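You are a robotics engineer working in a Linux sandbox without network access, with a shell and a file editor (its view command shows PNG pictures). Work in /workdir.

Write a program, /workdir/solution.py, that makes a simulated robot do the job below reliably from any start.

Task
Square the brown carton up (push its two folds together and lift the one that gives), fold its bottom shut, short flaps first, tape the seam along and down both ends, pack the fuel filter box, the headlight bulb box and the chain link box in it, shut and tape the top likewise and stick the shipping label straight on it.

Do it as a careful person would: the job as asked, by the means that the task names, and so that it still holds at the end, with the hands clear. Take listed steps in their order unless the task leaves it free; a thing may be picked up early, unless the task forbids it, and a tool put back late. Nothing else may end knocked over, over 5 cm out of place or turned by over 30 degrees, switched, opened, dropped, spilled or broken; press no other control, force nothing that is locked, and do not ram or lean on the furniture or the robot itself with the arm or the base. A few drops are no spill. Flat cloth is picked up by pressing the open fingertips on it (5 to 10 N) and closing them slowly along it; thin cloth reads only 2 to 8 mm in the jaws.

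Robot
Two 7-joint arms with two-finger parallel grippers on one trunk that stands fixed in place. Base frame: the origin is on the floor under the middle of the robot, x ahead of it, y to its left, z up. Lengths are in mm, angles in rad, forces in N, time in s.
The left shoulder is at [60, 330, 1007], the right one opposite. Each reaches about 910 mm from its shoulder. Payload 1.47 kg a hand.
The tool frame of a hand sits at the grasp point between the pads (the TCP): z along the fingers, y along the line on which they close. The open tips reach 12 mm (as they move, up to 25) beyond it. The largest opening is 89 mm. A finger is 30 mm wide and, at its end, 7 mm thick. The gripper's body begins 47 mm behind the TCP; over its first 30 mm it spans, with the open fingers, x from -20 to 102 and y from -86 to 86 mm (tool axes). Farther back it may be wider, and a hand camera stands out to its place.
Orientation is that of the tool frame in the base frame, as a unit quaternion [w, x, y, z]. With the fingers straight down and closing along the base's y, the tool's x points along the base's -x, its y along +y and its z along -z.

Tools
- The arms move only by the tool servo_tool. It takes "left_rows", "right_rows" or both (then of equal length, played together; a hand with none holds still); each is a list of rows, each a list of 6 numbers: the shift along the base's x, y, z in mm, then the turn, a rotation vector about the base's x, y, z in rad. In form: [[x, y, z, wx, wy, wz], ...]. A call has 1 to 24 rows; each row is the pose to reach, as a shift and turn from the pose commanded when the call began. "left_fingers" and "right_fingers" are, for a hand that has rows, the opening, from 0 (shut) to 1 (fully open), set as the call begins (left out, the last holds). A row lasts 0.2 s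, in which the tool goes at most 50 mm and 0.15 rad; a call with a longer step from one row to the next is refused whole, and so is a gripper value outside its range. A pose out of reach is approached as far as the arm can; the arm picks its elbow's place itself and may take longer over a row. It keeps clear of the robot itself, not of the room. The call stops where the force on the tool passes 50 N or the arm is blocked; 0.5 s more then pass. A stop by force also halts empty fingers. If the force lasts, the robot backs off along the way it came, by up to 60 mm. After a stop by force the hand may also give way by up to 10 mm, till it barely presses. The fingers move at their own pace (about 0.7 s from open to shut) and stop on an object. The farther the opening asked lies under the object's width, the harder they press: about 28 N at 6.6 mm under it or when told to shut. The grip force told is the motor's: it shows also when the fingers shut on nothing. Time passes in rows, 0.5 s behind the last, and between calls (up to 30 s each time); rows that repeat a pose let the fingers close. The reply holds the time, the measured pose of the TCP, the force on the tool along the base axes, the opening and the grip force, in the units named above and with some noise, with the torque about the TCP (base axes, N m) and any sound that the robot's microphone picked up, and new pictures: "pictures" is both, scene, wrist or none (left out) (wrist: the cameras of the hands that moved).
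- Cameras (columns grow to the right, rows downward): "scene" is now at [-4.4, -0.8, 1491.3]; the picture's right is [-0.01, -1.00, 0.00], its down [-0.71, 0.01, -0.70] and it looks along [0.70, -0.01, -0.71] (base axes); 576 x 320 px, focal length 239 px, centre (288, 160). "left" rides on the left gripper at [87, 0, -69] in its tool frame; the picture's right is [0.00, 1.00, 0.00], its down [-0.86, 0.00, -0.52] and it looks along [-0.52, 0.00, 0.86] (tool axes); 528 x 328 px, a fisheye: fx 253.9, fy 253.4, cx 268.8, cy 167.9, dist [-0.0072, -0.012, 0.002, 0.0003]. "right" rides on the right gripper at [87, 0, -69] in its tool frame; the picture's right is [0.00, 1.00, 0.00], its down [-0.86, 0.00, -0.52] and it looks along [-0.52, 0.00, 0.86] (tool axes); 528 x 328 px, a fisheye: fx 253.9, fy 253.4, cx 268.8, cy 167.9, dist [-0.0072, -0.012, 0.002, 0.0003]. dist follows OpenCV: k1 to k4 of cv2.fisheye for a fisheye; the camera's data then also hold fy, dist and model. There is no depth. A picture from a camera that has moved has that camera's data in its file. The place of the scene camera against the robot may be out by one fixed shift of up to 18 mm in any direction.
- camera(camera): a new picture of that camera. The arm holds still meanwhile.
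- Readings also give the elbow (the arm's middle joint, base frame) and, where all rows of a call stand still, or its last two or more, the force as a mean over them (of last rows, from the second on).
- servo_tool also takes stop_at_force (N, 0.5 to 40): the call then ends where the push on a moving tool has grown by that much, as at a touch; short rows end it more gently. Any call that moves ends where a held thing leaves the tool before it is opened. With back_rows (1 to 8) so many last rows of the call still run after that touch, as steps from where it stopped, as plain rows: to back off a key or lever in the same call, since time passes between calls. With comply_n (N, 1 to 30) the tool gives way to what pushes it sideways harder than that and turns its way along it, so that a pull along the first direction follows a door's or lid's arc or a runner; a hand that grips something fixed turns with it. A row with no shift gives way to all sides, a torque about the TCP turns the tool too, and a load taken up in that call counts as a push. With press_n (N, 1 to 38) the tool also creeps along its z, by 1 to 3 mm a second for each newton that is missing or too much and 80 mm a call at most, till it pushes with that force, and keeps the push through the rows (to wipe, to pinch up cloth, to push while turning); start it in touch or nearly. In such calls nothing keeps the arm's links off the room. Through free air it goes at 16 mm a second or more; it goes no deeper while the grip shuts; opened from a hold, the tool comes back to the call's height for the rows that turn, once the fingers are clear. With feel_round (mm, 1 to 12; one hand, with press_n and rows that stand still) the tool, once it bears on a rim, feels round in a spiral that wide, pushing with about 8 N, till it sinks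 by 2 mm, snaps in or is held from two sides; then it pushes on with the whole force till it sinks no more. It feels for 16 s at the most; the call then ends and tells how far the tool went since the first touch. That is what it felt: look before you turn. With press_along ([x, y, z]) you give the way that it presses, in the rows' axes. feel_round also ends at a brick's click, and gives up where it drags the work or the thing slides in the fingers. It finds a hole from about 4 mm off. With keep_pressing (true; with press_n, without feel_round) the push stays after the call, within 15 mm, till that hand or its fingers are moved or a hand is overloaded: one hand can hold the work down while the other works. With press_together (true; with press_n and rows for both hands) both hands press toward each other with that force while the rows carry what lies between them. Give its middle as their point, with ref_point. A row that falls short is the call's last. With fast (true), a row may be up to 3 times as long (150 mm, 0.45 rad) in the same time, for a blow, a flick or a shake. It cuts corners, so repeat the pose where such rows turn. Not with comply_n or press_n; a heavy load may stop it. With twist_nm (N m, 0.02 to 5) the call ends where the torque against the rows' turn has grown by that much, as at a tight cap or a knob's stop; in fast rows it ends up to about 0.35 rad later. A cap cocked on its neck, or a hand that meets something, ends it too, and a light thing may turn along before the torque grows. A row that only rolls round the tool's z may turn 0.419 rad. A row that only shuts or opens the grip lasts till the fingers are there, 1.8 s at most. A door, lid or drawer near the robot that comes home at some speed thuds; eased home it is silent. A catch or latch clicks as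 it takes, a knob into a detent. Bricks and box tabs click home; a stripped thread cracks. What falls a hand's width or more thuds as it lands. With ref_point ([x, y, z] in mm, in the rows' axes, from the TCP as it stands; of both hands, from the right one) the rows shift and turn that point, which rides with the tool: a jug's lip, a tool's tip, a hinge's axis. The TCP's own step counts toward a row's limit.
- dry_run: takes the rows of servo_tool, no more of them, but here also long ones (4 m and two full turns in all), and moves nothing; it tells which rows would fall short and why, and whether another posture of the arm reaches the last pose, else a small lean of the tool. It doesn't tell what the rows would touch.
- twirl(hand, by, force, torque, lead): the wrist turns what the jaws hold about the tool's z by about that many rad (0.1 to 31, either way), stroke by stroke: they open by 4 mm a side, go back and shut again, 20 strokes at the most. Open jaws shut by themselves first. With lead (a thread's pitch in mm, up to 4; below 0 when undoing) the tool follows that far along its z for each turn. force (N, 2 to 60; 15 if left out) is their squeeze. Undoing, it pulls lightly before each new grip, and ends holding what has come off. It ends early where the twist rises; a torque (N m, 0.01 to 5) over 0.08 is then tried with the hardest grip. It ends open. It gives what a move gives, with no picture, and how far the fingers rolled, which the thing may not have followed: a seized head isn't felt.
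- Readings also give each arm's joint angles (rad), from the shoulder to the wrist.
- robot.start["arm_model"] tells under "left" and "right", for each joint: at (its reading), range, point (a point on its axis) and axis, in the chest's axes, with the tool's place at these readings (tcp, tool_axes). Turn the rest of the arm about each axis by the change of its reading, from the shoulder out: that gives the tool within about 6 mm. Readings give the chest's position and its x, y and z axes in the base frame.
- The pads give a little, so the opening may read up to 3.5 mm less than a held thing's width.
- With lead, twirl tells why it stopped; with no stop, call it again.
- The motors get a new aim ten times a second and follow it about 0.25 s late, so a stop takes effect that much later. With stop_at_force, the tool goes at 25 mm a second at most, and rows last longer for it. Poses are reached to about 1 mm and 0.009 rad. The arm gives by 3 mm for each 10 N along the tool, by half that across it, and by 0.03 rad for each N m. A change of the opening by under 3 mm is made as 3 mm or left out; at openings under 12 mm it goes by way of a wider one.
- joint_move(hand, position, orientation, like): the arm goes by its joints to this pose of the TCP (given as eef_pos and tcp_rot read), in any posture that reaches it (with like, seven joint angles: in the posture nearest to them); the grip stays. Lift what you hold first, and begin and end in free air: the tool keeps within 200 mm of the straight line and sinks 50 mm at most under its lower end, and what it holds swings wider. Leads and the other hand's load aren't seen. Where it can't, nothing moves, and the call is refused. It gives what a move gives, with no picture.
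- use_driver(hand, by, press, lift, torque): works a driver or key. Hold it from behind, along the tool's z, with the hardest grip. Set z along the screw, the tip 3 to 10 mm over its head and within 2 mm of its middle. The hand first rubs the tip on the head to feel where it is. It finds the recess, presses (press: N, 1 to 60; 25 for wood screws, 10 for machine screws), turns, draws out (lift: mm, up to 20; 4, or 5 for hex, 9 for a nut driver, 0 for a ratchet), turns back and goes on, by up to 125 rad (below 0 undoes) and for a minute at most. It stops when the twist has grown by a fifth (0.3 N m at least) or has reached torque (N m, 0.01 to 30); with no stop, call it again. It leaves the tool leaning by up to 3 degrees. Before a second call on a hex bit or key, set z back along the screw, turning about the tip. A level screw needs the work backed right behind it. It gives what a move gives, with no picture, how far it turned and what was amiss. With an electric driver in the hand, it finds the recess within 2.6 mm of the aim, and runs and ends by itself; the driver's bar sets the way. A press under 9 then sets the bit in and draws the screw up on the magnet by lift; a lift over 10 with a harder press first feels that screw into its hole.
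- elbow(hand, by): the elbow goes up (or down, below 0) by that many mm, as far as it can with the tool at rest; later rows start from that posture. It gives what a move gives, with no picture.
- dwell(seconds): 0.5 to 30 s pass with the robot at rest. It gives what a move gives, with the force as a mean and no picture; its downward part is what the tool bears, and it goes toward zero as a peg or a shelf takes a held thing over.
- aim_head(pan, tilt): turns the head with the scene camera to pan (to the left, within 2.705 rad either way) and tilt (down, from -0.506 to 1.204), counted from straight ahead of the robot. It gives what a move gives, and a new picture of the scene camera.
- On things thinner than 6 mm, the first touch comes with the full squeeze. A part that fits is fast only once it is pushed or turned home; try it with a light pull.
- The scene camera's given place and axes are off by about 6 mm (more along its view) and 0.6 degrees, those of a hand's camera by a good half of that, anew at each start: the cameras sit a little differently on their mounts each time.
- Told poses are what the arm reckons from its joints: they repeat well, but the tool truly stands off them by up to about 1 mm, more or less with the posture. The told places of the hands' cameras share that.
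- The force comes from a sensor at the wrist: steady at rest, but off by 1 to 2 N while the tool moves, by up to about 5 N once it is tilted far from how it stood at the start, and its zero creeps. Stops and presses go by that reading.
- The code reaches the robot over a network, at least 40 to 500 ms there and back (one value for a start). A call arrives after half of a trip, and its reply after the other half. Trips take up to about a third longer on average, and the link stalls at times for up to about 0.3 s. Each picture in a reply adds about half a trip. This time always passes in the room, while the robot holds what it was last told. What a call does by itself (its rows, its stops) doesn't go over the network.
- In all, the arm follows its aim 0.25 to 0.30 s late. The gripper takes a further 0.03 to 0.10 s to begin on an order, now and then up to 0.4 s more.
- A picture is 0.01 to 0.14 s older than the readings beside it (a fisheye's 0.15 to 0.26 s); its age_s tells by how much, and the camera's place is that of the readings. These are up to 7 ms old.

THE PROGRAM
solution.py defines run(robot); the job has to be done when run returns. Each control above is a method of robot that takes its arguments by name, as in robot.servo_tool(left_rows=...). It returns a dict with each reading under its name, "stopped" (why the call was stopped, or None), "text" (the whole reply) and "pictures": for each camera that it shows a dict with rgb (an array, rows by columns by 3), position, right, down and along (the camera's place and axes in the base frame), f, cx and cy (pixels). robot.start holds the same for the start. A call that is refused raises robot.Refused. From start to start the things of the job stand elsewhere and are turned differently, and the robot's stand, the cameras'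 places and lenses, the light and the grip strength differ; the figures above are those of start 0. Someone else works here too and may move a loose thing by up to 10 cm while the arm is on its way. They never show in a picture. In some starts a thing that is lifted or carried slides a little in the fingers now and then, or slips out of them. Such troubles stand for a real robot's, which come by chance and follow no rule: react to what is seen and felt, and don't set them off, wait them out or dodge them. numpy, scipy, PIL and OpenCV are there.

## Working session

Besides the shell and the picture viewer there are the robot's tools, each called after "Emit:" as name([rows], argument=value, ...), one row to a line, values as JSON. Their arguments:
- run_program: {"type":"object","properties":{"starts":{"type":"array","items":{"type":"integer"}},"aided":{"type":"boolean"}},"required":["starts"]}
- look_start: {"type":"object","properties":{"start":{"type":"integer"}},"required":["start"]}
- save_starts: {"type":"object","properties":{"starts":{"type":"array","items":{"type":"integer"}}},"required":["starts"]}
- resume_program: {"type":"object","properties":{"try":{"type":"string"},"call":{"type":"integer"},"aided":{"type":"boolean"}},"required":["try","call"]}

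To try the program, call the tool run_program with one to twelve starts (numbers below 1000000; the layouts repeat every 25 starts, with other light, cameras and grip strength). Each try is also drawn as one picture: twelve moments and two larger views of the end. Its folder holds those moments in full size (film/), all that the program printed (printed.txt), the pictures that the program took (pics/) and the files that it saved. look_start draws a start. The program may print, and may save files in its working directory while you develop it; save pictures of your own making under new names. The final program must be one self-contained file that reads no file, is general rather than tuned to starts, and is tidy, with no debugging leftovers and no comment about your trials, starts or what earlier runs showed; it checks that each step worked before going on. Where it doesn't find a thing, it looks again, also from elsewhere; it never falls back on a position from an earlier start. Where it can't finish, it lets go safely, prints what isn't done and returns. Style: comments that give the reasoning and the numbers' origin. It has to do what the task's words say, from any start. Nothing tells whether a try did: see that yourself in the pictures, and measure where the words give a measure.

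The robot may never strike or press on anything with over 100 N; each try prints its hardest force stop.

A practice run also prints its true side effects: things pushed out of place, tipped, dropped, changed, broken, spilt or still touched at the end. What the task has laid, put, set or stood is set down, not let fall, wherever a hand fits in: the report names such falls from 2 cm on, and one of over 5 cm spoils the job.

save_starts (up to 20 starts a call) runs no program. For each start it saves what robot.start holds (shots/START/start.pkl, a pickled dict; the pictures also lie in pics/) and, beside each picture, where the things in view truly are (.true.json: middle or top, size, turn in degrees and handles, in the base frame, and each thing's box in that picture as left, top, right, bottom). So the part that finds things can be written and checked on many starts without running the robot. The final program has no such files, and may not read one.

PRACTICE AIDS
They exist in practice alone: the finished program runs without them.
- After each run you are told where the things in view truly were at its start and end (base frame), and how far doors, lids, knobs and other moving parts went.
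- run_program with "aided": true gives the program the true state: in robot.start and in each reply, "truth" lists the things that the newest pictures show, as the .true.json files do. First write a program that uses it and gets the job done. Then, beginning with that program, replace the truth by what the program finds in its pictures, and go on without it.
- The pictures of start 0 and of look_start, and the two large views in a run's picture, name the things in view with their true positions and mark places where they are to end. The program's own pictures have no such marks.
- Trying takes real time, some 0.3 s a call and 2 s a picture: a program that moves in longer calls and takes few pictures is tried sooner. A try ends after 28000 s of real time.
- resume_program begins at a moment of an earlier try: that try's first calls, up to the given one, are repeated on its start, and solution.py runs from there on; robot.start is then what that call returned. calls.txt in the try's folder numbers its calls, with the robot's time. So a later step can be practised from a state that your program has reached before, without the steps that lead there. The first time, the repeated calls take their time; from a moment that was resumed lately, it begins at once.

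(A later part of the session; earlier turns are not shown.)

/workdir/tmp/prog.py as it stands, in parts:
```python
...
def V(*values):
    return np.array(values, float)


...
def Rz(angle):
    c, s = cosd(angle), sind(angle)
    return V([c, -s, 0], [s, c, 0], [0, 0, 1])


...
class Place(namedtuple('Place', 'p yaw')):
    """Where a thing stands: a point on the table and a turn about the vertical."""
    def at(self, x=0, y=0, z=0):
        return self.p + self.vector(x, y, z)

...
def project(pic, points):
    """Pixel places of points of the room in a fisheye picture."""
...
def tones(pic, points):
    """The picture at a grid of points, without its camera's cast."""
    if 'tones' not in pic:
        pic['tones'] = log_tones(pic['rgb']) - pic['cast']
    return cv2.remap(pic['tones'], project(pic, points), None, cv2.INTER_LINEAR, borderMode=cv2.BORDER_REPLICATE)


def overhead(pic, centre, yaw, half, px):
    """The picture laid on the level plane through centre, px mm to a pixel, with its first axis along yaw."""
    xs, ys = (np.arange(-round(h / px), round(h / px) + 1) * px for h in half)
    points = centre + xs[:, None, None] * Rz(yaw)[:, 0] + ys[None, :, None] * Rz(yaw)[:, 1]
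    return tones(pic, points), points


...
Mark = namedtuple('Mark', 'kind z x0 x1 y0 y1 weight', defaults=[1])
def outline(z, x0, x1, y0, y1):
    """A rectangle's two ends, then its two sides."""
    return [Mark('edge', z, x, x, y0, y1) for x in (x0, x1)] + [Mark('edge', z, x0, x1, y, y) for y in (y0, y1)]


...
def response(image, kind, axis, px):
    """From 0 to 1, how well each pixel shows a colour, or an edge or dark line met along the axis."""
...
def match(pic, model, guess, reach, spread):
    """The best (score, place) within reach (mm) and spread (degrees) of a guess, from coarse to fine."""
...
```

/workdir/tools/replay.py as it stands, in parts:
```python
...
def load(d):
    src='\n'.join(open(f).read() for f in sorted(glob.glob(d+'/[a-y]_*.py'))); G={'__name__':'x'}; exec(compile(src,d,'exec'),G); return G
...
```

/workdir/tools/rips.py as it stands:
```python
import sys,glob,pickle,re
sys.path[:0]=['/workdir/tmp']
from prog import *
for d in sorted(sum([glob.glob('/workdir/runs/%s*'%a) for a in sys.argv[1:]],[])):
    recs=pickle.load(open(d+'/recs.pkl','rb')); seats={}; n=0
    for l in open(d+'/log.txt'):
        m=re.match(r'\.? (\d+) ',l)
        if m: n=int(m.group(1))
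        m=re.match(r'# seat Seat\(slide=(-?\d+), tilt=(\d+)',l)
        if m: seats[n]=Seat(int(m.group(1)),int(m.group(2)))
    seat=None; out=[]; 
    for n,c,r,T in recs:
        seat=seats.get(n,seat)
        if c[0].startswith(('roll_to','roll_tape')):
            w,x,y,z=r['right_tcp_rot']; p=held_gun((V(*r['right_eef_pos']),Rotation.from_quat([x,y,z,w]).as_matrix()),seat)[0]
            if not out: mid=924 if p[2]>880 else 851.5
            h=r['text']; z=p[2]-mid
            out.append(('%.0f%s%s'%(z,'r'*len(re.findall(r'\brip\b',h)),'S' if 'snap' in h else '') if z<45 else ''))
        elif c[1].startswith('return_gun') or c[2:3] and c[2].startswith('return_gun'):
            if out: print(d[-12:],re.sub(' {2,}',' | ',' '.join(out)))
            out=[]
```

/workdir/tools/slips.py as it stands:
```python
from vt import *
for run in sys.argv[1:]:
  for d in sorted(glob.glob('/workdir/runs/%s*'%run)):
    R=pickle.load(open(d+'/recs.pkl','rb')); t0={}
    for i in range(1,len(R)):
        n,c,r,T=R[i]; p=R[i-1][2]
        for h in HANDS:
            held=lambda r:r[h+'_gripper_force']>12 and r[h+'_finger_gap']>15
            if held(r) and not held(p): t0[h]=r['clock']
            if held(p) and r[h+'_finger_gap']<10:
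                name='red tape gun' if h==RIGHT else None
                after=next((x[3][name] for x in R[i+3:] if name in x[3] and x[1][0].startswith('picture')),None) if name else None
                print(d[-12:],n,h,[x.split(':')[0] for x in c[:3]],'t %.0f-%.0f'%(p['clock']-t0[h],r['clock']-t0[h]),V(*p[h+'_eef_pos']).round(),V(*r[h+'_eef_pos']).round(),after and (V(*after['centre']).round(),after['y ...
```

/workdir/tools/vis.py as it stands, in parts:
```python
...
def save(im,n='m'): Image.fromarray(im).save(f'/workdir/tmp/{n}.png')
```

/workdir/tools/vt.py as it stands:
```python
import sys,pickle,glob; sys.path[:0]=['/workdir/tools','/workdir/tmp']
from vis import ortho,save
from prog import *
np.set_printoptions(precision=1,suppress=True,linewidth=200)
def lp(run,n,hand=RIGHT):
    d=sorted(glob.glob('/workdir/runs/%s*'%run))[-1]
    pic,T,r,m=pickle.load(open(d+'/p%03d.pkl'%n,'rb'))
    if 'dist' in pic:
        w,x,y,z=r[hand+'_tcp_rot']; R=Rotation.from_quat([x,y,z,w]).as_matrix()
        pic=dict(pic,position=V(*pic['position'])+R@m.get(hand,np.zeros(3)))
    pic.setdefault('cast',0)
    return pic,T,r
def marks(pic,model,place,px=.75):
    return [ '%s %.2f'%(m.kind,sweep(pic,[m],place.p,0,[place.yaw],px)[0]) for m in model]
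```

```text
truly, at the end (base frame, mm): brown carton middle [588.0, -211.0, 850.0], turned -90.0 degrees; shipping label middle [545.0, -210.0, 900.0], turned 180.0 degrees; red tape gun middle [591.0, -619.0, 829.0], turned 19.0 degrees; brown carton left wall middle [512.0, -104.0, 850.0], turned to 89.7 degrees (shut 90.0, open 0.0); brown carton left top flap middle [512.0, -142.0, 894.0], turned to 89.7 degrees (shut 90.0, open 0.0); label stand middle [687.0, -43.0, 837.0], turned -98.0 degrees; brown carton front top flap middle [550.0, -211.0, 898.0], turned to 89.8 degrees (shut 90.0, open 0.0); brown carton back top flap middle [472.0, -211.0, 898.0], turned to 89.8 degrees (shut 90.0, open 0.0); brown carton back wall middle [434.0, -211.0, 850.0], turned to 90.3 degrees (shut 90.0, open 0.0); brown carton right wall middle [510.0, -318.0, 850.0], turned to 89.7 degrees (shut 90.0, open 0.0); brown carton right top flap middle [511.0, -280.0, 894.0], turned to 89.7 degrees (shut 90.0, open 0.0)
truly, parts that move: brown carton left bottom flap turns from 90 (shut) to 0 (open) degrees: 0 at the start, 0 to 90 on the way, 89.7 at the end; brown carton front bottom flap turns from 90 (shut) to 0 (open) degrees: 0 at the start, 0 to 90.3 on the way, 90 at the end; brown carton back bottom flap turns from 90 (shut) to 0 (open) degrees: 0 at the start, 0 to 90.3 on the way, 90 at the end; brown carton left wall turns from 90 (shut) to 0 (open) degrees: 2 at the start, 2 to 135 on the way, 89.7 at the end; brown carton back wall turns from 90 (shut) to 0 (open) degrees: 178 at the start, 45 to 178 on the way, 90.3 at the end; brown carton left top flap turns from 90 (shut) to 0 (open) degrees: 0 at the start, 0 to 90 on the way, 89.7 at the end; brown carton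 back top flap turns from 90 (shut) to 0 (open) degrees: 0 at the start, -0.5 to 90.3 on the way, 89.8 at the end; brown carton front top flap turns from 90 (shut) to 0 (open) degrees: 0 at the start, -1.4 to 90.3 on the way, 89.8 at the end
SETBACK tape the top the roller lost the carton

start 140: the program ran to its end; ended at 1106 s after 620 calls; force stops 0; side effects: none; picture: runs/064_start140/film.png
truly, at the start (base frame, mm): brown carton middle [571.0, -183.0, 802.0], turned -59.0 degrees; fuel filter box middle [476.0, 26.0, 822.0], turned -7.0 degrees; brown carton inside top [535.0, -204.0, 878.0], turned -59.0 degrees; headlight bulb box middle [544.0, 111.0, 820.0], turned 178.0 degrees; chain link box middle [477.0, 277.0, 814.0], turned -149.0 degrees; shipping label middle [647.0, 45.0, 875.0], turned -90.0 degrees; brown carton left bottom flap middle [485.0, -199.0, 808.0], turned to 0.0 degrees (shut 90.0, open 0.0); brown carton front bottom flap middle [497.0, -227.0, 802.0], turned to 0.0 degrees (shut 90.0, open 0.0); brown carton left wall middle [555.0, -157.0, 808.0], turned to 2.0 degrees (shut 90.0, open 0.0); brown carton back bottom flap middle [574.0, -355.0, 811.0], turned to 0.0 degrees (shut 90.0, open 0.0); brown carton back wall middle [648.0, -311.0, 811.0], turned to 178.0 degrees (shut 90.0, open 0.0); brown carton left top flap middle [626.0, -114.0, 808.0], turned to 0.0 degrees (shut 90.0, open 0.0); brown carton front top flap middle [645.0, -138.0, 802.0], turned to 0.0 degrees (shut 90.0, open 0.0); label stand middle [665.0, 45.0, 837.0], turned -90.0 degrees; brown carton back top flap middle [722.0, -266.0, 811.0], turned to 0.0 degrees (shut 90.0, open 0.0)
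truly, at the end (base frame, mm): brown carton middle [588.0, -178.0, 850.0], turned -90.0 degrees; shipping label middle [548.0, -178.0, 900.0], turned -179.0 degrees; label stand middle [665.0, 45.0, 837.0], turned -90.0 degrees; brown carton left top flap middle [511.0, -111.0, 894.0], turned to 89.7 degrees (shut 90.0, open 0.0); brown carton left wall middle [510.0, -73.0, 850.0], turned to 88.7 degrees (shut 90.0, open 0.0); red tape gun middle [609.0, -578.0, 829.0], turned -6.0 degrees; brown carton front top flap middle [549.0, -178.0, 898.0], turned to 90.0 degrees (shut 90.0, open 0.0); brown carton back top flap middle [472.0, -182.0, 898.0], turned to 89.9 degrees (shut 90.0, open 0.0); brown carton right wall middle [511.0, -287.0, 850.0], turned to 88.7 degrees (shut 90.0, open 0.0); brown carton right top flap middle [510.0, -249.0, 894.0], turned to 89.7 degrees (shut 90.0, open 0.0); brown carton back wall middle [434.0, -182.0, 850.0], turned to 91.3 degrees (shut 90.0, open 0.0)
truly, parts that move: brown carton left bottom flap turns from 90 (shut) to 0 (open) degrees: 0 at the start, 0 to 90.7 on the way, 89.7 at the end; brown carton front bottom flap turns from 90 (shut) to 0 (open) degrees: 0 at the start, 0 to 90.3 on the way, 90 at the end; brown carton left wall turns from 90 (shut) to 0 (open) degrees: 2 at the start, 2 to 135 on the way, 88.7 at the end; brown carton back bottom flap turns from 90 (shut) to 0 (open) degrees: 0 at the start, 0 to 90.3 on the way, 90 at the end; brown carton back wall turns from 90 (shut) to 0 (open) degrees: 178 at the start, 45 to 178 on the way, 91.3 at the end; brown carton left top flap turns from 90 (shut) to 0 (open) degrees: 0 at the start, 0 to 90 on the way, 89.7 at the end; brown carton front top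 flap turns from 90 (shut) to 0 (open) degrees: 0 at the start, -1.1 to 90.3 on the way, 90 at the end; brown carton back top flap turns from 90 (shut) to 0 (open) degrees: 0 at the start, -1.1 to 90.3 on the way, 89.9 at the end
SETBACK pack the chain link box the jaws missed the chain link box

start 141: the program ran to its end; ended at 1102 s after 600 calls; force stops 0; side effects: none; picture: runs/064_start141/film.png
truly, at the start (base frame, mm): fuel filter box middle [512.0, -53.0, 822.0], turned -55.0 degrees; brown carton inside top [576.0, -249.0, 879.0], turned -106.0 degrees; headlight bulb box middle [500.0, 40.0, 820.0], turned 3.0 degrees; chain link box middle [557.0, 124.0, 814.0], turned -115.0 degrees; shipping label middle [672.0, -10.0, 875.0], turned -90.0 degrees; brown carton left bottom flap middle [546.0, -209.0, 808.0], turned to 0.0 degrees (shut 90.0, open 0.0); brown carton front bottom flap middle [534.0, -237.0, 802.0], turned to -0.0 degrees (shut 90.0, open 0.0); brown carton back bottom flap middle [492.0, -381.0, 811.0], turned to 0.0 degrees (shut 90.0, open 0.0); label stand middle [690.0, -10.0, 837.0], turned -90.0 degrees; brown carton right bottom flap middle [488.0, -411.0, 804.0], turned to -0.0 degrees (shut 90.0, open 0.0); brown carton left wall middle [625.0, -232.0, 808.0], turned to 2.0 degrees (shut 90.0, open 0.0); brown carton back wall middle [575.0, -405.0, 811.0], turned to 178.0 degrees (shut 90.0, open 0.0)
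truly, at the end (base frame, mm): brown carton middle [587.0, -198.0, 850.0], turned -90.0 degrees; shipping label middle [543.0, -201.0, 900.0], turned -179.0 degrees; red tape gun middle [606.0, -633.0, 829.0], turned 8.0 degrees; brown carton left wall middle [510.0, -93.0, 850.0], turned to 89.4 degrees (shut 90.0, open 0.0); brown carton left top flap middle [510.0, -131.0, 894.0], turned to 89.7 degrees (shut 90.0, open 0.0); label stand middle [690.0, -10.0, 837.0], turned -90.0 degrees; brown carton front top flap middle [549.0, -199.0, 898.0], turned to 89.9 degrees (shut 90.0, open 0.0); brown carton back top flap middle [472.0, -200.0, 898.0], turned to 89.8 degrees (shut 90.0, open 0.0); brown carton back wall middle [433.0, -201.0, 850.0], turned to 90.6 degrees (shut 90.0, open 0.0); brown carton right wall middle [511.0, -306.0, 850.0], turned to 89.4 degrees (shut 90.0, open 0.0); brown carton right top flap middle [510.0, -268.0, 894.0], turned to 89.7 degrees (shut 90.0, open 0.0)
truly, parts that move: brown carton left bottom flap turns from 90 (shut) to 0 (open) degrees: 0 at the start, 0 to 90 on the way, 89.7 at the end; brown carton front bottom flap turns from 90 (shut) to 0 (open) degrees: -0 at the start, -0 to 90.3 on the way, 90 at the end; brown carton back bottom flap turns from 90 (shut) to 0 (open) degrees: 0 at the start, 0 to 90.3 on the way, 90 at the end; brown carton right bottom flap turns from 90 (shut) to 0 (open) degrees: -0 at the start, -0 to 90 on the way, 89.7 at the end; brown carton left wall turns from 90 (shut) to 0 (open) degrees: 2 at the start, 2 to 135 on the way, 89.4 at the end; brown carton back wall turns from 90 (shut) to 0 (open) degrees: 178 at the start, 45 to 178 on the way, 90.6 at the end; brown carton back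 top flap turns from 90 (shut) to 0 (open) degrees: 0 at the start, -1.1 to 90.3 on the way, 89.8 at the end; brown carton front top flap turns from 90 (shut) to 0 (open) degrees: -0 at the start, -1.4 to 90.3 on the way, 89.9 at the end

start 143: the program ran to its end; ended at 1042 s after 575 calls; force stops 0; side effects: none; picture: runs/064_start143/film.png
truly, at the start (base frame, mm): brown carton middle [536.0, -141.0, 802.0], turned -113.0 degrees; fuel filter box middle [510.0, 107.0, 822.0], turned 170.0 degrees; brown carton inside top [497.0, -124.0, 879.0], turned -113.0 degrees; headlight bulb box middle [589.0, 243.0, 820.0], turned -22.0 degrees; chain link box middle [449.0, 303.0, 814.0], turned -74.0 degrees; shipping label middle [622.0, 90.0, 875.0], turned -90.0 degrees; brown carton left bottom flap middle [472.0, -81.0, 808.0], turned to 0.0 degrees (shut 90.0, open 0.0); brown carton front bottom flap middle [456.0, -107.0, 802.0], turned to -0.0 degrees (shut 90.0, open 0.0); brown carton left wall middle [548.0, -114.0, 808.0], turned to 2.0 degrees (shut 90.0, open 0.0); brown carton back bottom flap middle [397.0, -244.0, 811.0], turned to 0.0 degrees (shut 90.0, open 0.0); brown carton back wall middle [476.0, -279.0, 811.0], turned to 178.0 degrees (shut 90.0, open 0.0); brown carton left top flap middle [623.0, -147.0, 808.0], turned to 0.0 degrees (shut 90.0, open 0.0); brown carton front top flap middle [615.0, -176.0, 802.0], turned to -0.0 degrees (shut 90.0, open 0.0); brown carton back top flap middle [555.0, -313.0, 811.0], turned to 0.0 degrees (shut 90.0, open 0.0); label stand middle [640.0, 90.0, 837.0], turned -90.0 degrees
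truly, at the end (base frame, mm): brown carton middle [587.0, -179.0, 850.0], turned -90.0 degrees; shipping label middle [545.0, -180.0, 900.0], turned 180.0 degrees; label stand middle [640.0, 90.0, 837.0], turned -90.0 degrees; brown carton left top flap middle [512.0, -112.0, 894.0], turned to 89.7 degrees (shut 90.0, open 0.0); brown carton left wall middle [511.0, -73.0, 850.0], turned to 88.4 degrees (shut 90.0, open 0.0); red tape gun middle [573.0, -538.0, 829.0], turned -11.0 degrees; brown carton front top flap middle [549.0, -179.0, 898.0], turned to 89.9 degrees (shut 90.0, open 0.0); brown carton right wall middle [509.0, -287.0, 850.0], turned to 88.4 degrees (shut 90.0, open 0.0); brown carton right top flap middle [509.0, -249.0, 894.0], turned to 89.7 degrees (shut 90.0, open 0.0); brown carton back top flap middle [471.0, -182.0, 898.0], turned to 89.9 degrees (shut 90.0, open 0.0); brown carton back wall middle [433.0, -182.0, 850.0], turned to 91.6 degrees (shut 90.0, open 0.0)
truly, parts that move: brown carton left bottom flap turns from 90 (shut) to 0 (open) degrees: 0 at the start, 0 to 90 on the way, 89.7 at the end; brown carton front bottom flap turns from 90 (shut) to 0 (open) degrees: -0 at the start, -0 to 90.3 on the way, 90 at the end; brown carton left wall turns from 90 (shut) to 0 (open) degrees: 2 at the start, 2 to 135 on the way, 88.4 at the end; brown carton back bottom flap turns from 90 (shut) to 0 (open) degrees: 0 at the start, 0 to 90.3 on the way, 90 at the end; brown carton back wall turns from 90 (shut) to 0 (open) degrees: 178 at the start, 45 to 178 on the way, 91.6 at the end; brown carton left top flap turns from 90 (shut) to 0 (open) degrees: 0 at the start, 0 to 90 on the way, 89.7 at the end; brown carton front top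 flap turns from 90 (shut) to 0 (open) degrees: -0 at the start, -1.3 to 90.3 on the way, 89.9 at the end; brown carton back top flap turns from 90 (shut) to 0 (open) degrees: 0 at the start, -1.3 to 90.3 on the way, 89.9 at the end

start 147: the program ran to its end; ended at 972 s after 580 calls; force stops 0; side effects: none; picture: runs/064_start147/film.png
truly, at the start (base frame, mm): fuel filter box middle [423.0, 0.0, 822.0], turned -162.0 degrees; brown carton inside top [444.0, -239.0, 878.0], turned -94.0 degrees; headlight bulb box middle [409.0, 115.0, 820.0], turned 146.0 degrees; chain link box middle [581.0, 135.0, 814.0], turned 180.0 degrees; shipping label middle [556.0, -19.0, 875.0], turned -98.0 degrees; brown carton back bottom flap middle [390.0, -385.0, 811.0], turned to 0.0 degrees (shut 90.0, open 0.0); brown carton front bottom flap middle [400.0, -236.0, 802.0], turned to 0.0 degrees (shut 90.0, open 0.0); brown carton left bottom flap middle [406.0, -206.0, 808.0], turned to 0.0 degrees (shut 90.0, open 0.0); brown carton back wall middle [476.0, -391.0, 811.0], turned to 178.0 degrees (shut 90.0, open 0.0); brown carton left wall middle [489.0, -212.0, 808.0], turned to 2.0 degrees (shut 90.0, open 0.0); brown carton back top flap middle [562.0, -398.0, 811.0], turned to 0.0 degrees (shut 90.0, open 0.0); brown carton left top flap middle [571.0, -218.0, 808.0], turned to 0.0 degrees (shut 90.0, open 0.0); brown carton front top flap middle [573.0, -248.0, 802.0], turned to 0.0 degrees (shut 90.0, open 0.0); label stand middle [574.0, -21.0, 837.0], turned -98.0 degrees
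truly, at the end (base frame, mm): brown carton middle [544.0, -230.0, 850.0], turned -90.0 degrees; shipping label middle [499.0, -227.0, 900.0], turned -180.0 degrees; label stand middle [574.0, -21.0, 837.0], turned -98.0 degrees; red tape gun middle [526.0, -631.0, 829.0], turned 5.0 degrees; brown carton left wall middle [468.0, -122.0, 850.0], turned to 90.0 degrees (shut 90.0, open 0.0); brown carton left top flap middle [468.0, -161.0, 894.0], turned to 89.7 degrees (shut 90.0, open 0.0); brown carton front top flap middle [506.0, -229.0, 898.0], turned to 90.0 degrees (shut 90.0, open 0.0); brown carton right wall middle [467.0, -336.0, 850.0], turned to 90.0 degrees (shut 90.0, open 0.0); brown carton back top flap middle [429.0, -229.0, 898.0], turned to 89.9 degrees (shut 90.0, open 0.0); brown carton right top flap middle [467.0, -298.0, 894.0], turned to 89.7 degrees (shut 90.0, open 0.0); brown carton back wall middle [391.0, -229.0, 850.0], turned to 90.0 degrees (shut 90.0, open 0.0)
truly, parts that move: brown carton back bottom flap turns from 90 (shut) to 0 (open) degrees: 0 at the start, 0 to 90.3 on the way, 90 at the end; brown carton front bottom flap turns from 90 (shut) to 0 (open) degrees: 0 at the start, 0 to 90.3 on the way, 90 at the end; brown carton left bottom flap turns from 90 (shut) to 0 (open) degrees: 0 at the start, 0 to 90 on the way, 89.7 at the end; brown carton back wall turns from 90 (shut) to 0 (open) degrees: 178 at the start, 45 to 178 on the way, 90 at the end; brown carton left wall turns from 90 (shut) to 0 (open) degrees: 2 at the start, 2 to 135 on the way, 90 at the end; brown carton back top flap turns from 90 (shut) to 0 (open) degrees: 0 at the start, -0.4 to 90.3 on the way, 89.9 at the end; brown carton left top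 flap turns from 90 (shut) to 0 (open) degrees: 0 at the start, 0 to 90 on the way, 89.7 at the end; brown carton front top flap turns from 90 (shut) to 0 (open) degrees: 0 at the start, -0.6 to 90.3 on the way, 90 at the end

start 148: the program ran to its end; ended at 1149 s after 617 calls; force stops 0; side effects: none; picture: runs/064_start148/film.png
truly, at the start (base frame, mm): brown carton middle [561.0, -171.0, 802.0], turned -88.0 degrees; fuel filter box middle [504.0, 35.0, 822.0], turned -80.0 degrees; brown carton inside top [519.0, -172.0, 878.0], turned -88.0 degrees; headlight bulb box middle [528.0, 128.0, 820.0], turned 176.0 degrees; chain link box middle [550.0, 283.0, 814.0], turned 93.0 degrees; shipping label middle [671.0, 113.0, 875.0], turned -95.0 degrees; brown carton left bottom flap middle [478.0, -144.0, 808.0], turned to 0.0 degrees (shut 90.0, open 0.0); brown carton front bottom flap middle [475.0, -174.0, 802.0], turned to 0.0 degrees (shut 90.0, open 0.0); brown carton back bottom flap middle [480.0, -324.0, 811.0], turned to 0.0 degrees (shut 90.0, open 0.0); brown carton left wall middle [560.0, -141.0, 808.0], turned to 2.0 degrees (shut 90.0, open 0.0); brown carton back wall middle [566.0, -321.0, 811.0], turned to 178.0 degrees (shut 90.0, open 0.0); brown carton left top flap middle [643.0, -138.0, 808.0], turned to 0.0 degrees (shut 90.0, open 0.0); brown carton front top flap middle [648.0, -168.0, 802.0], turned to 0.0 degrees (shut 90.0, open 0.0); label stand middle [689.0, 111.0, 837.0], turned -95.0 degrees; brown carton back top flap middle [652.0, -318.0, 811.0], turned to 0.0 degrees (shut 90.0, open 0.0); red tape gun middle [612.0, -525.0, 829.0], turned 18.0 degrees
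truly, at the end (base frame, mm): brown carton middle [583.0, -181.0, 850.0], turned -91.0 degrees; shipping label middle [534.0, -179.0, 900.0], turned 180.0 degrees; label stand middle [689.0, 111.0, 837.0], turned -95.0 degrees; brown carton left top flap middle [506.0, -111.0, 894.0], turned to 89.7 degrees (shut 90.0, open 0.0); brown carton left wall middle [507.0, -73.0, 850.0], turned to 90.0 degrees (shut 90.0, open 0.0); red tape gun middle [605.0, -526.0, 829.0], turned 17.0 degrees; brown carton front top flap middle [544.0, -180.0, 898.0], turned to 90.0 degrees (shut 90.0, open 0.0); brown carton back top flap middle [467.0, -179.0, 898.0], turned to 89.9 degrees (shut 90.0, open 0.0); brown carton right wall middle [504.0, -287.0, 850.0], turned to 90.0 degrees (shut 90.0, open 0.0); brown carton right top flap middle [505.0, -249.0, 894.0], turned to 89.7 degrees (shut 90.0, open 0.0); brown carton back wall middle [429.0, -179.0, 850.0], turned to 90.0 degrees (shut 90.0, open 0.0)
truly, parts that move: brown carton left bottom flap turns from 90 (shut) to 0 (open) degrees: 0 at the start, 0 to 90 on the way, 89.7 at the end; brown carton front bottom flap turns from 90 (shut) to 0 (open) degrees: 0 at the start, 0 to 90.3 on the way, 90 at the end; brown carton back bottom flap turns from 90 (shut) to 0 (open) degrees: 0 at the start, 0 to 90.3 on the way, 90 at the end; brown carton left wall turns from 90 (shut) to 0 (open) degrees: 2 at the start, 2 to 135 on the way, 90 at the end; brown carton back wall turns from 90 (shut) to 0 (open) degrees: 178 at the start, 45 to 178 on the way, 90 at the end; brown carton left top flap turns from 90 (shut) to 0 (open) degrees: 0 at the start, 0 to 90 on the way, 89.7 at the end; brown carton front top flap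 turns from 90 (shut) to 0 (open) degrees: 0 at the start, -0.4 to 90.3 on the way, 90 at the end; brown carton back top flap turns from 90 (shut) to 0 (open) degrees: 0 at the start, -0.5 to 90.3 on the way, 89.9 at the end
SETBACK pack the fuel filter box the fingers met something above the fuel filter box
```

```bash
cd /workdir; python3 tools/rips.py 064 | cut -c4-110; grep -v '^\.' runs/064_start136/log.txt | grep -A26 roll_tape | tail -26 | cut -c1-170
```

```text
_start113 -10 -10 -11 -11 -12 -12 -3 9r 9 21r 33r 42 | 43 43 39 35 29r 20 10r 2 -7 -10S
_start113 -10 -11 -11 -12 -12r -12 -3 8rS 20 33r 42 | 44 44r 43 40 36 32 26r 18 9r -2rS -9 -12rS
_start119 -10 -10 -12 -12 -11 -11 -2 9r 22 33r 43 | 45 42 41 38 35 30 24r 17 6r 6 -3 -11 -14S
_start119 -11 -10 -11 -11 -11r -11 -2rS 10r 21 34r | 42 42 39 35 31 25r 18 8r -2rS -11r -12S
_start121 -10 -11 -12 -12 -13 -3 -2 9r 21r 33r 42 | 45r 41 41 37 34 28r 19 9r -1 -9 -10S
_start121 -10 -11 -12 -12 -13r -12 -4 9rS 20 32r 42 | 43 42 41 37 35 30 25r 17 6r -4rS -11r -13S
_start129 -9 -10 -10 -11 -11 -12 -3 9r 21 33r 43 | 44r 42 40 38 34 30r 24 16 6r -3 -11 -13S
_start129 -11 -12 -12 -12 -12r -13 -4rS 8r 20 33r 43 | 44r 42 38 37 34 30 24r 16 6r -4rS -12r -14 -14S
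_start135 -10 -10 -10 -10 -10 -11 -11 -2 10r 22 35r | 45 43 40 36 33 26r 18 8r -2 -9 -11S
_start135 -10 -10 -10 -10 -10 -11r -12 -12 -2rS 10r 21 33r 45 | 44 42r 41 41 40 38 38 35 31 27r 21 13 3r -7
_start136 -10 -11 -13 -13 -14 -14 -5 -4 7r 20r 32r 42 45 | 43 42 42 39 35 32 25r 17 7r -3 -10 -13 -12S
_start136 -10 -11 -10 -10r -10 -2rS 10r 22 35r | 43 45r 43 40 37 32 26r 18 9r -2rS -9 -12r -11S
_start137 -11 -10 -10 -10 -11 -11 -1r -1 10r 21 34r 44 | 43 42 40 38 34 29r 23 16 5r -5 -12 -14S
_start137 -10 -9 -8 -8 -8 -9r -8 1rS 12r 25 37r | 43 40 38 35 33 30
_start137 -10 -9 -10 -9 -10r -10 -1rS 11r 23 35r | 44r 41 41 38 36 33 28r 22 14 4r -6rS -14r -16S
_start140 -10 -9 -10 -10 -11 -11 -1 11r 23 35r 45 | 44r 44 43 40 36 30r 22 12 1r -6 -8S
_start140 -10 -10 -10 -11 -12 -12r -2rS 10r 22 34r 45 | 42 42 41r 38 34 28r 20 10 0r -8rS -9 -9S
_start141 -10 -11 -12 -12 -14 -14 -14 -5 7r 20r 31r 41 44 | 45 43r 40 36 30r 22 11 1r -6 -8S
_start141 -10 -10 -10 -10 -10 -10r -1rS 10r 23 35r | 42r 43 40 37 33 27r 20 9 -1r -9rS -11 -11S
_start143 -10 -10 -11 -11 -10 -11 -1 11r 23 35r 44 | 44 41 37 34 28r 20 9r -0 -9 -10S
_start143 -11 -12 -13 -13 -13r -13 -13 -4r 8rS 20 31r 41 | 43 42 40r 40 38 33 26r 18 7r -2rS -9 -12r -11S
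_start147 -10 -10 -11 -12 -12 -12 -3 -3 9r 22 33r 43 | 44 44 40 37 33 27r 27 19 9r -1 -10 -11S
_start147 -10 -13 -14 -15 -15r -16 -16 -7r 5rS 17r 28r 38 43 | 45 43 41r 39 36 31 24r 17 6r -3rS -11 -13rS
_start148 -10 -10 -12 -11 -12 -3 9r 21 33r 42 | 43r 42 39 35 32 26r 18 8r -2 -11 -12S
_start148 -10 -10 -10 -11 -11r -11 -2rS 10r 22 34r | 44 44r 42 39 36 32 26r 17 8r -2rS -11 -13r -13S
 513 carry_gun:1466   l[F -1,-0,12] R[544,10,1056|F 0.8,1.2,-3.2|g22]   
# seat Seat(slide=4, tilt=46) 0.4s
 516 carry_gun:1466   l[F -2,0,12] R[545,-423,1161|F 0.3,1.6,-3.3|g22]   
# seat Seat(slide=2, tilt=46) 0.4s
 519 carry_gun:1466   l[F -1,-0,12] R[544,-424,1077|F 0.4,1.2,-3.7|g22]   
# seat Seat(slide=2, tilt=46) 0.4s
 522 carry_gun:1466   R[579,-479,1052|F 0.5,1.0,1.0|g0] bbf90 btf90 ftf90 lbf90 ltf90 lw90 rbf90 rtf90 C 627,-209,850 y-90 t90  !STOP stopped in row 7 (right hand): the h
 526 release_lid:1436   L[446,-153,967|F 0.6,-1.1,-1.2|g0] !short 10 q 1.0,0.2,-0.1,2.1,-0.1,0.2,0.1 bbf90 btf90 fbf90 ftf90 lbf90 ltf90 lw90 rtf90 C 627,-209,850 y-90 t9
 # match with its top taped z103 0.67 549.8,-207.0 0.4 moved 1.5,2.2
0.80 0.77 tape
0.70 0.65 tape
0.24 0.15 0.00 0.67 0.07 0.64 0.34 0.53 0.64 == STEP 13 stick the label on call 538 1065s
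 # match with its top taped z103 0.67 549.8,-207.0 0.4 moved 0.0,0.0
 # match label 0.86 721.5,-10.0 0.0 moved -6.0,0.0
 554 pick_label:1588   L[525,124,1010|F 0.7,-1.6,-1.8|g89]   
 # match label 0.86 722.0,-11.0 0.0 moved 0.5,-1.0
 558 pick_label:1592   L[626,-11,960|F 0.7,-0.9,-1.2|g30]   
 559 reach_down:1042   L[626,-11,881|F 0.7,-0.8,-1.4|g30]   
 560 pick_label:1594   L[661,-11,893|F 0.7,-1.0,-1.1|g30]   
 561 pick_label:1595 grip  L[662,-11,896|F 0.7,0.3,2.0|g0]   
 562 pick_label:1596   L[659,-12,921|F 0.4,-1.3,-1.4|g0]   
 563 pick_label:1597   L[659,-11,1022|F 0.7,-1.4,-1.4|g0]   
 # match label 0.39 716.4,9.1 -3.0 moved -5.6,20.1
 566 pick_label:1601   L[525,125,1070|F 1.0,-0.9,-1.2|g0] bbf90 btf90 ftf90 lbf90 ltf90 lw90 rtf90 C 627,-209,850 y-90 t90  
 567 stick_label:1616   L[582,-145,982|F 0.9,-1.4,-1.5|g0] bbf90 btf90 fbf90 ftf90 lbf90 ltf90 lw90 rtf90 C 627,-209,850 y-90 t90  
white 2052 area
```

```bash
cd /workdir; grep -v '^\.' runs/064_start137/log.txt | grep -B50 -m1 'SETBACK' | cut -c1-130 | head -42; cd tools; python3 slips.py 064 | cut -c1-200; cat pp.py
```

```text
 489 roll_to:1496   l[F -2,2,16] R[505,-343,1113|F 0.2,0.7,-1.0|g22]   
 490 roll_to:1496   l[F -2,2,16] R[504,-343,1113|F 0.5,0.4,1.1|g22]   
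 491 roll_to:1496   l[F -2,2,16] R[505,-334,1114|F 0.1,0.8,-1.3|g22]   
 492 roll_to:1496   l[F -2,2,16] R[505,-334,1114|F 0.3,0.4,0.8|g22]   
 493 roll_to:1496   l[F -2,2,16] R[505,-326,1115|F 0.7,0.5,0.3|g22]   
 494 roll_to:1496   l[F -2,2,16] R[504,-326,1115|F 0.5,0.3,1.5|g22]   
 495 roll_to:1496   l[F -2,2,16] R[505,-317,1115|F 0.0,0.3,2.4|g22]   
 496 roll_to:1496   l[F -2,2,16] R[504,-306,1116|F 0.3,-0.1,4.1|g22]  heard rip 
 497 roll_to:1496   l[F -2,2,15] R[504,-291,1115|F 0.3,0.3,2.2|g22]  heard rip 
 498 roll_to:1496   l[F -2,2,16] R[505,-276,1115|F 0.0,0.2,4.4|g22]  heard rip 
 499 roll_to:1496   l[F -2,2,16] R[505,-260,1115|F -0.1,0.3,3.0|g22]   
 500 roll_to:1496   l[F -2,2,16] R[505,-246,1115|F 0.1,0.2,3.6|g22]  heard rip 
 501 hold_aside:1424   L[506,-125,945|F -0.2,0.4,0.3|g47]   !STOP stopped in row 3 (left hand): the held thing left the tool; the 
 502 hold_aside:1424   L[506,-123,948|F -0.1,0.3,0.4|g47]   
 503 hold_aside:1425   L[445,-124,947|F -0.7,0.4,0.4|g47]   
 504 hold_aside:1427   L[411,-193,950|F 0.0,0.2,-0.3|g0] bbf90 btf90 ftf90 lbf90 ltf90 lw90 rtf90 C 587,-211,850 y-90 t90  
 507 hold_aside:1429   L[430,-208,936|F -1.0,0.0,-0.3|g0]   
 508 bear:887   L[431,-208,919|F -2.8,2.0,4.8|g0]   
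 509 keep_bearing:897   L[431,-208,918|F -3.2,3.4,9.4|g0]   
 510 keep_bearing:897   L[431,-208,918|F -4.3,4.4,13.9|g0] r[F 0,1,-4]   
 511 roll_to:1496   l[F -4,4,14] R[505,-246,1116|F 0.6,1.0,-3.9|g22]   
 512 roll_to:1496   l[F -4,4,14] R[505,-245,1116|F 0.3,0.8,-0.7|g22]   
 513 roll_to:1496   l[F -4,4,14] R[504,-245,1116|F 0.4,0.3,3.4|g22]   
 514 roll_to:1496   l[F -4,4,14] R[505,-219,1116|F 0.1,0.5,4.4|g22]  heard rip 
 515 roll_to:1496   l[F -4,4,14] R[505,-196,1116|F 0.3,0.7,4.0|g22]  heard rip 
 516 roll_to:1496   l[F -4,3,14] R[505,-166,1115|F 0.3,-0.3,4.3|g22]  heard rip 
 517 roll_to:1496   l[F -4,4,14] R[505,-123,1110|F 0.4,-0.7,3.6|g22]  heard rip 
 518 roll_to:1496   l[F -4,3,14] R[505,-81,1102|F 0.3,0.2,4.3|g22]  heard rip 
 519 roll_to:1496   l[F -3,3,14] R[506,-41,1090|F 0.4,0.0,3.2|g22]   
 520 roll_to:1496   l[F -3,2,12] R[506,-2,1075|F 0.1,0.1,2.8|g22]  heard rip 
 521 roll_to:1496   l[F -3,2,12] R[506,28,1063|F 0.5,-0.1,2.4|g22]  heard rip 
 522 roll_to:1496   l[F -4,2,13] R[506,40,1061|F 0.2,0.8,-4.7|g22]   
 523 roll_to:1496   l[F -3,2,13] R[507,43,1059|F 0.4,0.7,-4.3|g22]   
 524 roll_to:1496   l[F -3,2,12] R[507,45,1057|F 0.0,1.1,-4.3|g22]   
 525 roll_to:1496   l[F -3,2,12] R[507,46,1054|F 0.0,1.0,-4.5|g22]   
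 526 roll_to:1496   l[F -3,2,13] R[508,47,1052|F 0.1,1.3,-4.5|g22]   
 527 roll_to:1496   l[F -3,2,12] R[507,48,1049|F -0.4,0.7,-4.2|g22]   
 528 roll_to:1496   l[F -3,2,13] R[507,51,1047|F 0.2,1.1,-4.4|g22]   
 529 roll_to:1496   l[F -3,2,12] R[507,52,1044|F 0.1,1.0,-4.0|g22]   
 530 roll_to:1496   l[F -3,2,13] R[507,53,1042|F 0.1,1.1,-4.2|g22]   
 531 roll_to:1496   l[F -3,2,13] R[507,54,1039|F 0.5,0.9,-4.2|g22]   
 532 carry_gun:1466   l[F -3,1,13] R[507,16,1098|F 0.2,1.4,-4.3|g22]   
064_start121 68 left ['travel', 'put_back', 'park'] t 3-7 [424.  23. 930.] [634. 252. 950.] None
064_start121 285 right ['carry_gun', 'return_gun', 'tape'] t 127-131 [ 488. -436. 1073.] [ 528. -527. 1024.] (array([ 648., -497.,  829.]), 151.0, 0)
064_start135 405 left ['pick_box', 'put_in', 'pack'] t 0-2 [522. 242. 834.] [521. 243. 914.] None
064_start136 522 right ['carry_gun', 'return_gun', 'tape'] t 148-152 [ 544. -424. 1078.] [ 579. -479. 1052.] (array([ 685., -506.,  849.]), -175.0, 90)
"""pp.py cols scale RUN:n ..."""
from vt import *
from PIL import Image
cols,sc=int(sys.argv[1]),float(sys.argv[2]); ims=[]
for a in sys.argv[3:]:
    run,ns=a.split(':')
    for n in ns.split(','):
        d=sorted(glob.glob('/workdir/runs/%s*'%run))[-1]; k=min(int(f[-7:-4]) for f in glob.glob(d+'/p[0-9][0-9][0-9].pkl') if int(f[-7:-4])>=int(n))
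        ims.append(cv2.resize(lp(run,k)[0]['rgb'],(int(528*sc),int(328*sc)),interpolation=cv2.INTER_AREA))
while len(ims)%cols: ims.append(ims[0]*0)
Image.fromarray(np.vstack([np.hstack(ims[i:i+cols]) for i in range(0,len(ims),cols)])).save('/workdir/tmp/m.png')
```

```bash
cd /workdir/tools; grep -n "STEP 15" ../runs/064_start136/log.txt | cut -c1-100; grep -m1 -n "SETBACK.*nowhere" -B12 ../runs/058_start121/log.txt | grep pict | cut -c1-60;  grep -m1 -n "SETBACK.*nowhere" -B22 ../runs/059_start108/log.txt | grep pict| cut -c1-60; python3 - <<'E'
import pickle
for r in ('064_start136','058_start121','059_start108','064_start121'):
    recs=pickle.load(open('/workdir/runs/%s/recs.pkl'%r,'rb'))
    g=[(n,T['red tape gun']) for n,c,d,T in recs if 'red tape gun' in T]
    print(r,g[-1][0],{k:v for k,v in g[-1][1].items() if k not in('box','boxes','name')})
E
cat vt.py
```

```text
691:== STEP 15 leave the tape gun in its place call 582 1165s
289-. 241 locate:918 pict  l[F 2,3,6] R[550,-380,1186|F 0.2,
293-. 244 locate:918 pict  l[F 2,3,6] R[520,-620,1186|F 0.3,
297-. 247 locate:918 pict  l[F 2,3,6] R[500,-120,1186|F 0.2,
213-. 173 locate:960 pict  l[F -1,0,6] R[422,-638,1077|F 0.4
217-. 176 locate:958 pict  l[F -1,0,6] R[550,-380,1186|F 0.6
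221-. 179 locate:958 pict  l[F -1,0,6] R[520,-620,1186|F 0.5
225-. 182 locate:958 pict  l[F -1,0,6] R[501,-120,1186|F 0.7
064_start136 681 {'centre': [685.0, -506.0, 849.0], 'size': [307.0, 125.0, 58.0], 'yaw': -175.0, 'tilt': 90, 'foot_top_z': [736.0, 963.0], 'handles': [[778.0, -498.0, 832.0]]}
058_start121 299 {'centre': [419.0, -580.0, 841.0], 'size': [307.0, 125.0, 58.0], 'yaw': 5.0, 'tilt': 90, 'foot_top_z': [703.0, 979.0], 'handles': [[332.0, -587.0, 803.0]]}
059_start108 165 {'centre': [497.0, -444.0, 1084.0], 'size': [307.0, 125.0, 58.0], 'yaw': 147.0, 'tilt': 81, 'foot_top_z': [923.0, 1246.0], 'handles': [[511.0, -436.0, 1178.0]]}
064_start121 681 {'centre': [554.0, -478.0, 829.0], 'size': [307.0, 125.0, 58.0], 'yaw': 27.0, 'tilt': 0, 'foot_top_z': [800.0, 858.0], 'handles': [[478.0, -535.0, 829.0]]}
import sys,pickle,glob; sys.path[:0]=['/workdir/tools','/workdir/tmp']
from vis import ortho,save
from prog import *
np.set_printoptions(precision=1,suppress=True,linewidth=200)
def lp(run,n,hand=RIGHT):
    d=sorted(glob.glob('/workdir/runs/%s*'%run))[-1]
    pic,T,r,m=pickle.load(open(d+'/p%03d.pkl'%n,'rb'))
    if 'dist' in pic:
        w,x,y,z=r[hand+'_tcp_rot']; R=Rotation.from_quat([x,y,z,w]).as_matrix()
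        pic=dict(pic,position=V(*pic['position'])+R@m.get(hand,np.zeros(3)))
    pic.setdefault('cast',0)
    return pic,T,r
def marks(pic,model,place,px=.75):
    return [ '%s %.2f'%(m.kind,sweep(pic,[m],place.p,0,[place.yaw],px)[0]) for m in model]
```

```bash
cd /workdir/tools; python3 pp.py 2 1 064_start136:583,590 058_start121:244 059_start108:176
```

```text
(no output)
```

View /workdir/tmp/m.png

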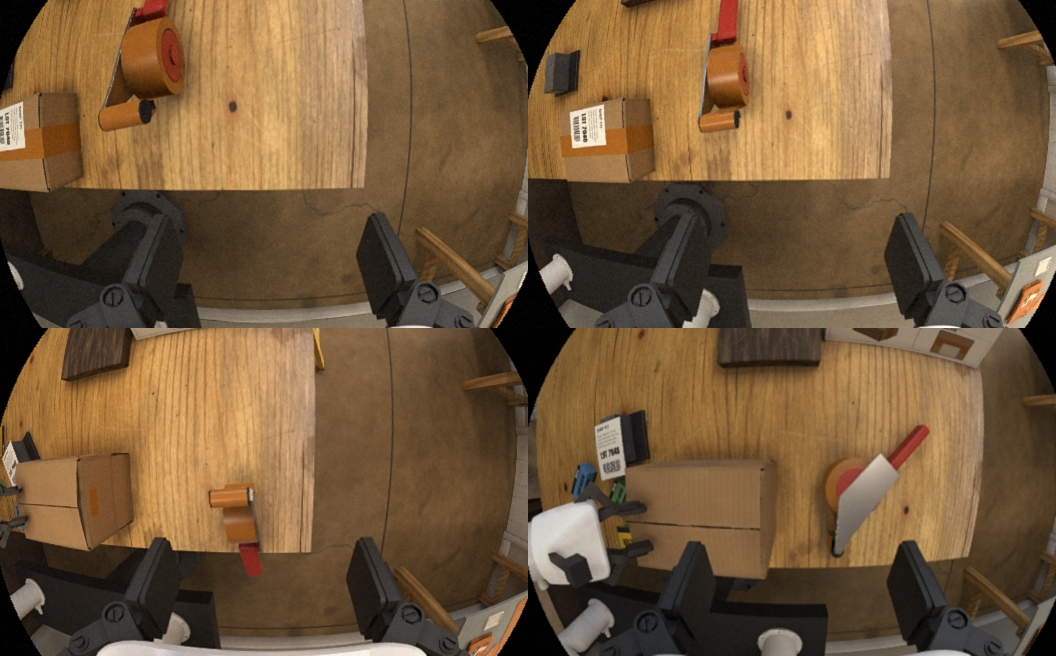

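```bash
cd /workdir/tools; python3 - <<'E'
from vt import *
from PIL import Image
def rgbo(pic,c,yaw,half,px=1):
    xs,ys=(np.arange(-h,h+1,px) for h in half)
    pts=c+xs[None,:,None]*Rz(yaw)[:,0]-ys[:,None,None]*Rz(yaw)[:,1]
    im=cv2.remap(pic['rgb'],project(pic,pts),None,cv2.INTER_LINEAR)
    for x in xs:
        if (x+90)%50==0: im[::4,int((x+half[0])/px)]=(0,0,255)
    for y in ys:
        if y%50==0: im[int((y+half[1])/px),::4]=(0,0,255)
    return im
a=lp('064_start136',590)[0] if glob.glob('/workdir/runs/064_start136/p590.pkl') else None
print(sorted(glob.glob('/workdir/runs/064_start136/p5[89]*'))[-7:])
a=lp('064_start136',591)[0]; P=Place(V(778,-498,800),-175)
b=lp('059_start108',179)[0]
F=[Mark('red',40,-58,35,-9,9,2),Mark('edge',40,-58,-58,-8,8),*outline(40,-55,35,-11,11)[2:],Mark('white',58,50,150,-5,20)]
s,Q=match(b,F,Place(V(600,-600,800),0),200,180); print(s,Q)
rows=[np.hstack([rgbo(a,P.at(90,0,z),P.yaw,(180,90),.8) for z in (44,108)]),np.hstack([rgbo(b,Q.at(90,0,z),Q.yaw,(180,90),.8) for z in (40,56)])]
Image.fromarray(np.vstack(rows)).save('/workdir/tmp/m.png')
np.set_printoptions(precision=2)
for pic,pts in ((a,[P.at(x,0,108) for x in (115,131,145)]+[P.at(130,90,0)]),(b,[Q.at(130,-72,54),Q.at(80,5,58),Q.at(150,10,58),Q.at(200,20,58),Q.at(130,90,0)])): print(tones(pic,V(pts))[0].tolist().__repr__()[:0],*tones(pic,V(pts))[0])
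E=pickle.load(open('/workdir/tmp/edges.pkl','rb')); print({k:tuple(int(x) for x in v) for k,v in E.items()})
im,pts=overhead(a,V(600,-800,800),0,(20,150),3); w=response(im,'wood',0,3).mean(0); print(pts[0,np.argmax(np.cumsum(.5-w)),1])
E
```

```text
['/workdir/runs/064_start136/p582.pkl', '/workdir/runs/064_start136/p585.pkl', '/workdir/runs/064_start136/p588.pkl', '/workdir/runs/064_start136/p591.pkl', '/workdir/runs/064_start136/p594.pkl', '/workdir/runs/064_start136/p595.pkl']
0.9251794383777024 Place(p=array([ 604.7, -587.8,  800. ]), yaw=np.float64(135.2180396508743))
 [ 4.77  0.47 -0.8 ] [ 4.81  0.46 -0.71] [ 5.04  0.32 -0.34] [ 5.19  0.26 -0.44]
 [ 4.69  0.44 -0.61] [ 5.43  0.03 -0.06] [ 5.52 -0.03  0.03] [ 5.52 -0.04  0.03] [ 4.95  0.26 -0.45]
{0: (451, 530), 1: (403, 530), 2: (355, 488), 3: (451, 494), 4: (403, 530), 5: (397, 485), 6: (355, 530), 7: (448, 389), 8: (349, 437), 9: (355, 440), 10: (403, 389), 11: (451, 443), 12: (403, 446), 13: (349, 485), 14: (451, 494), 15: (403, 494), 16: (400, 443), 17: (403, 440), 18: (355, 530), 19: (352, 440), 20: (403, 485), 21: (352, 530), 22: (358, 434), 23: (400, 530), 24: (355, 497)}
-950.0
```

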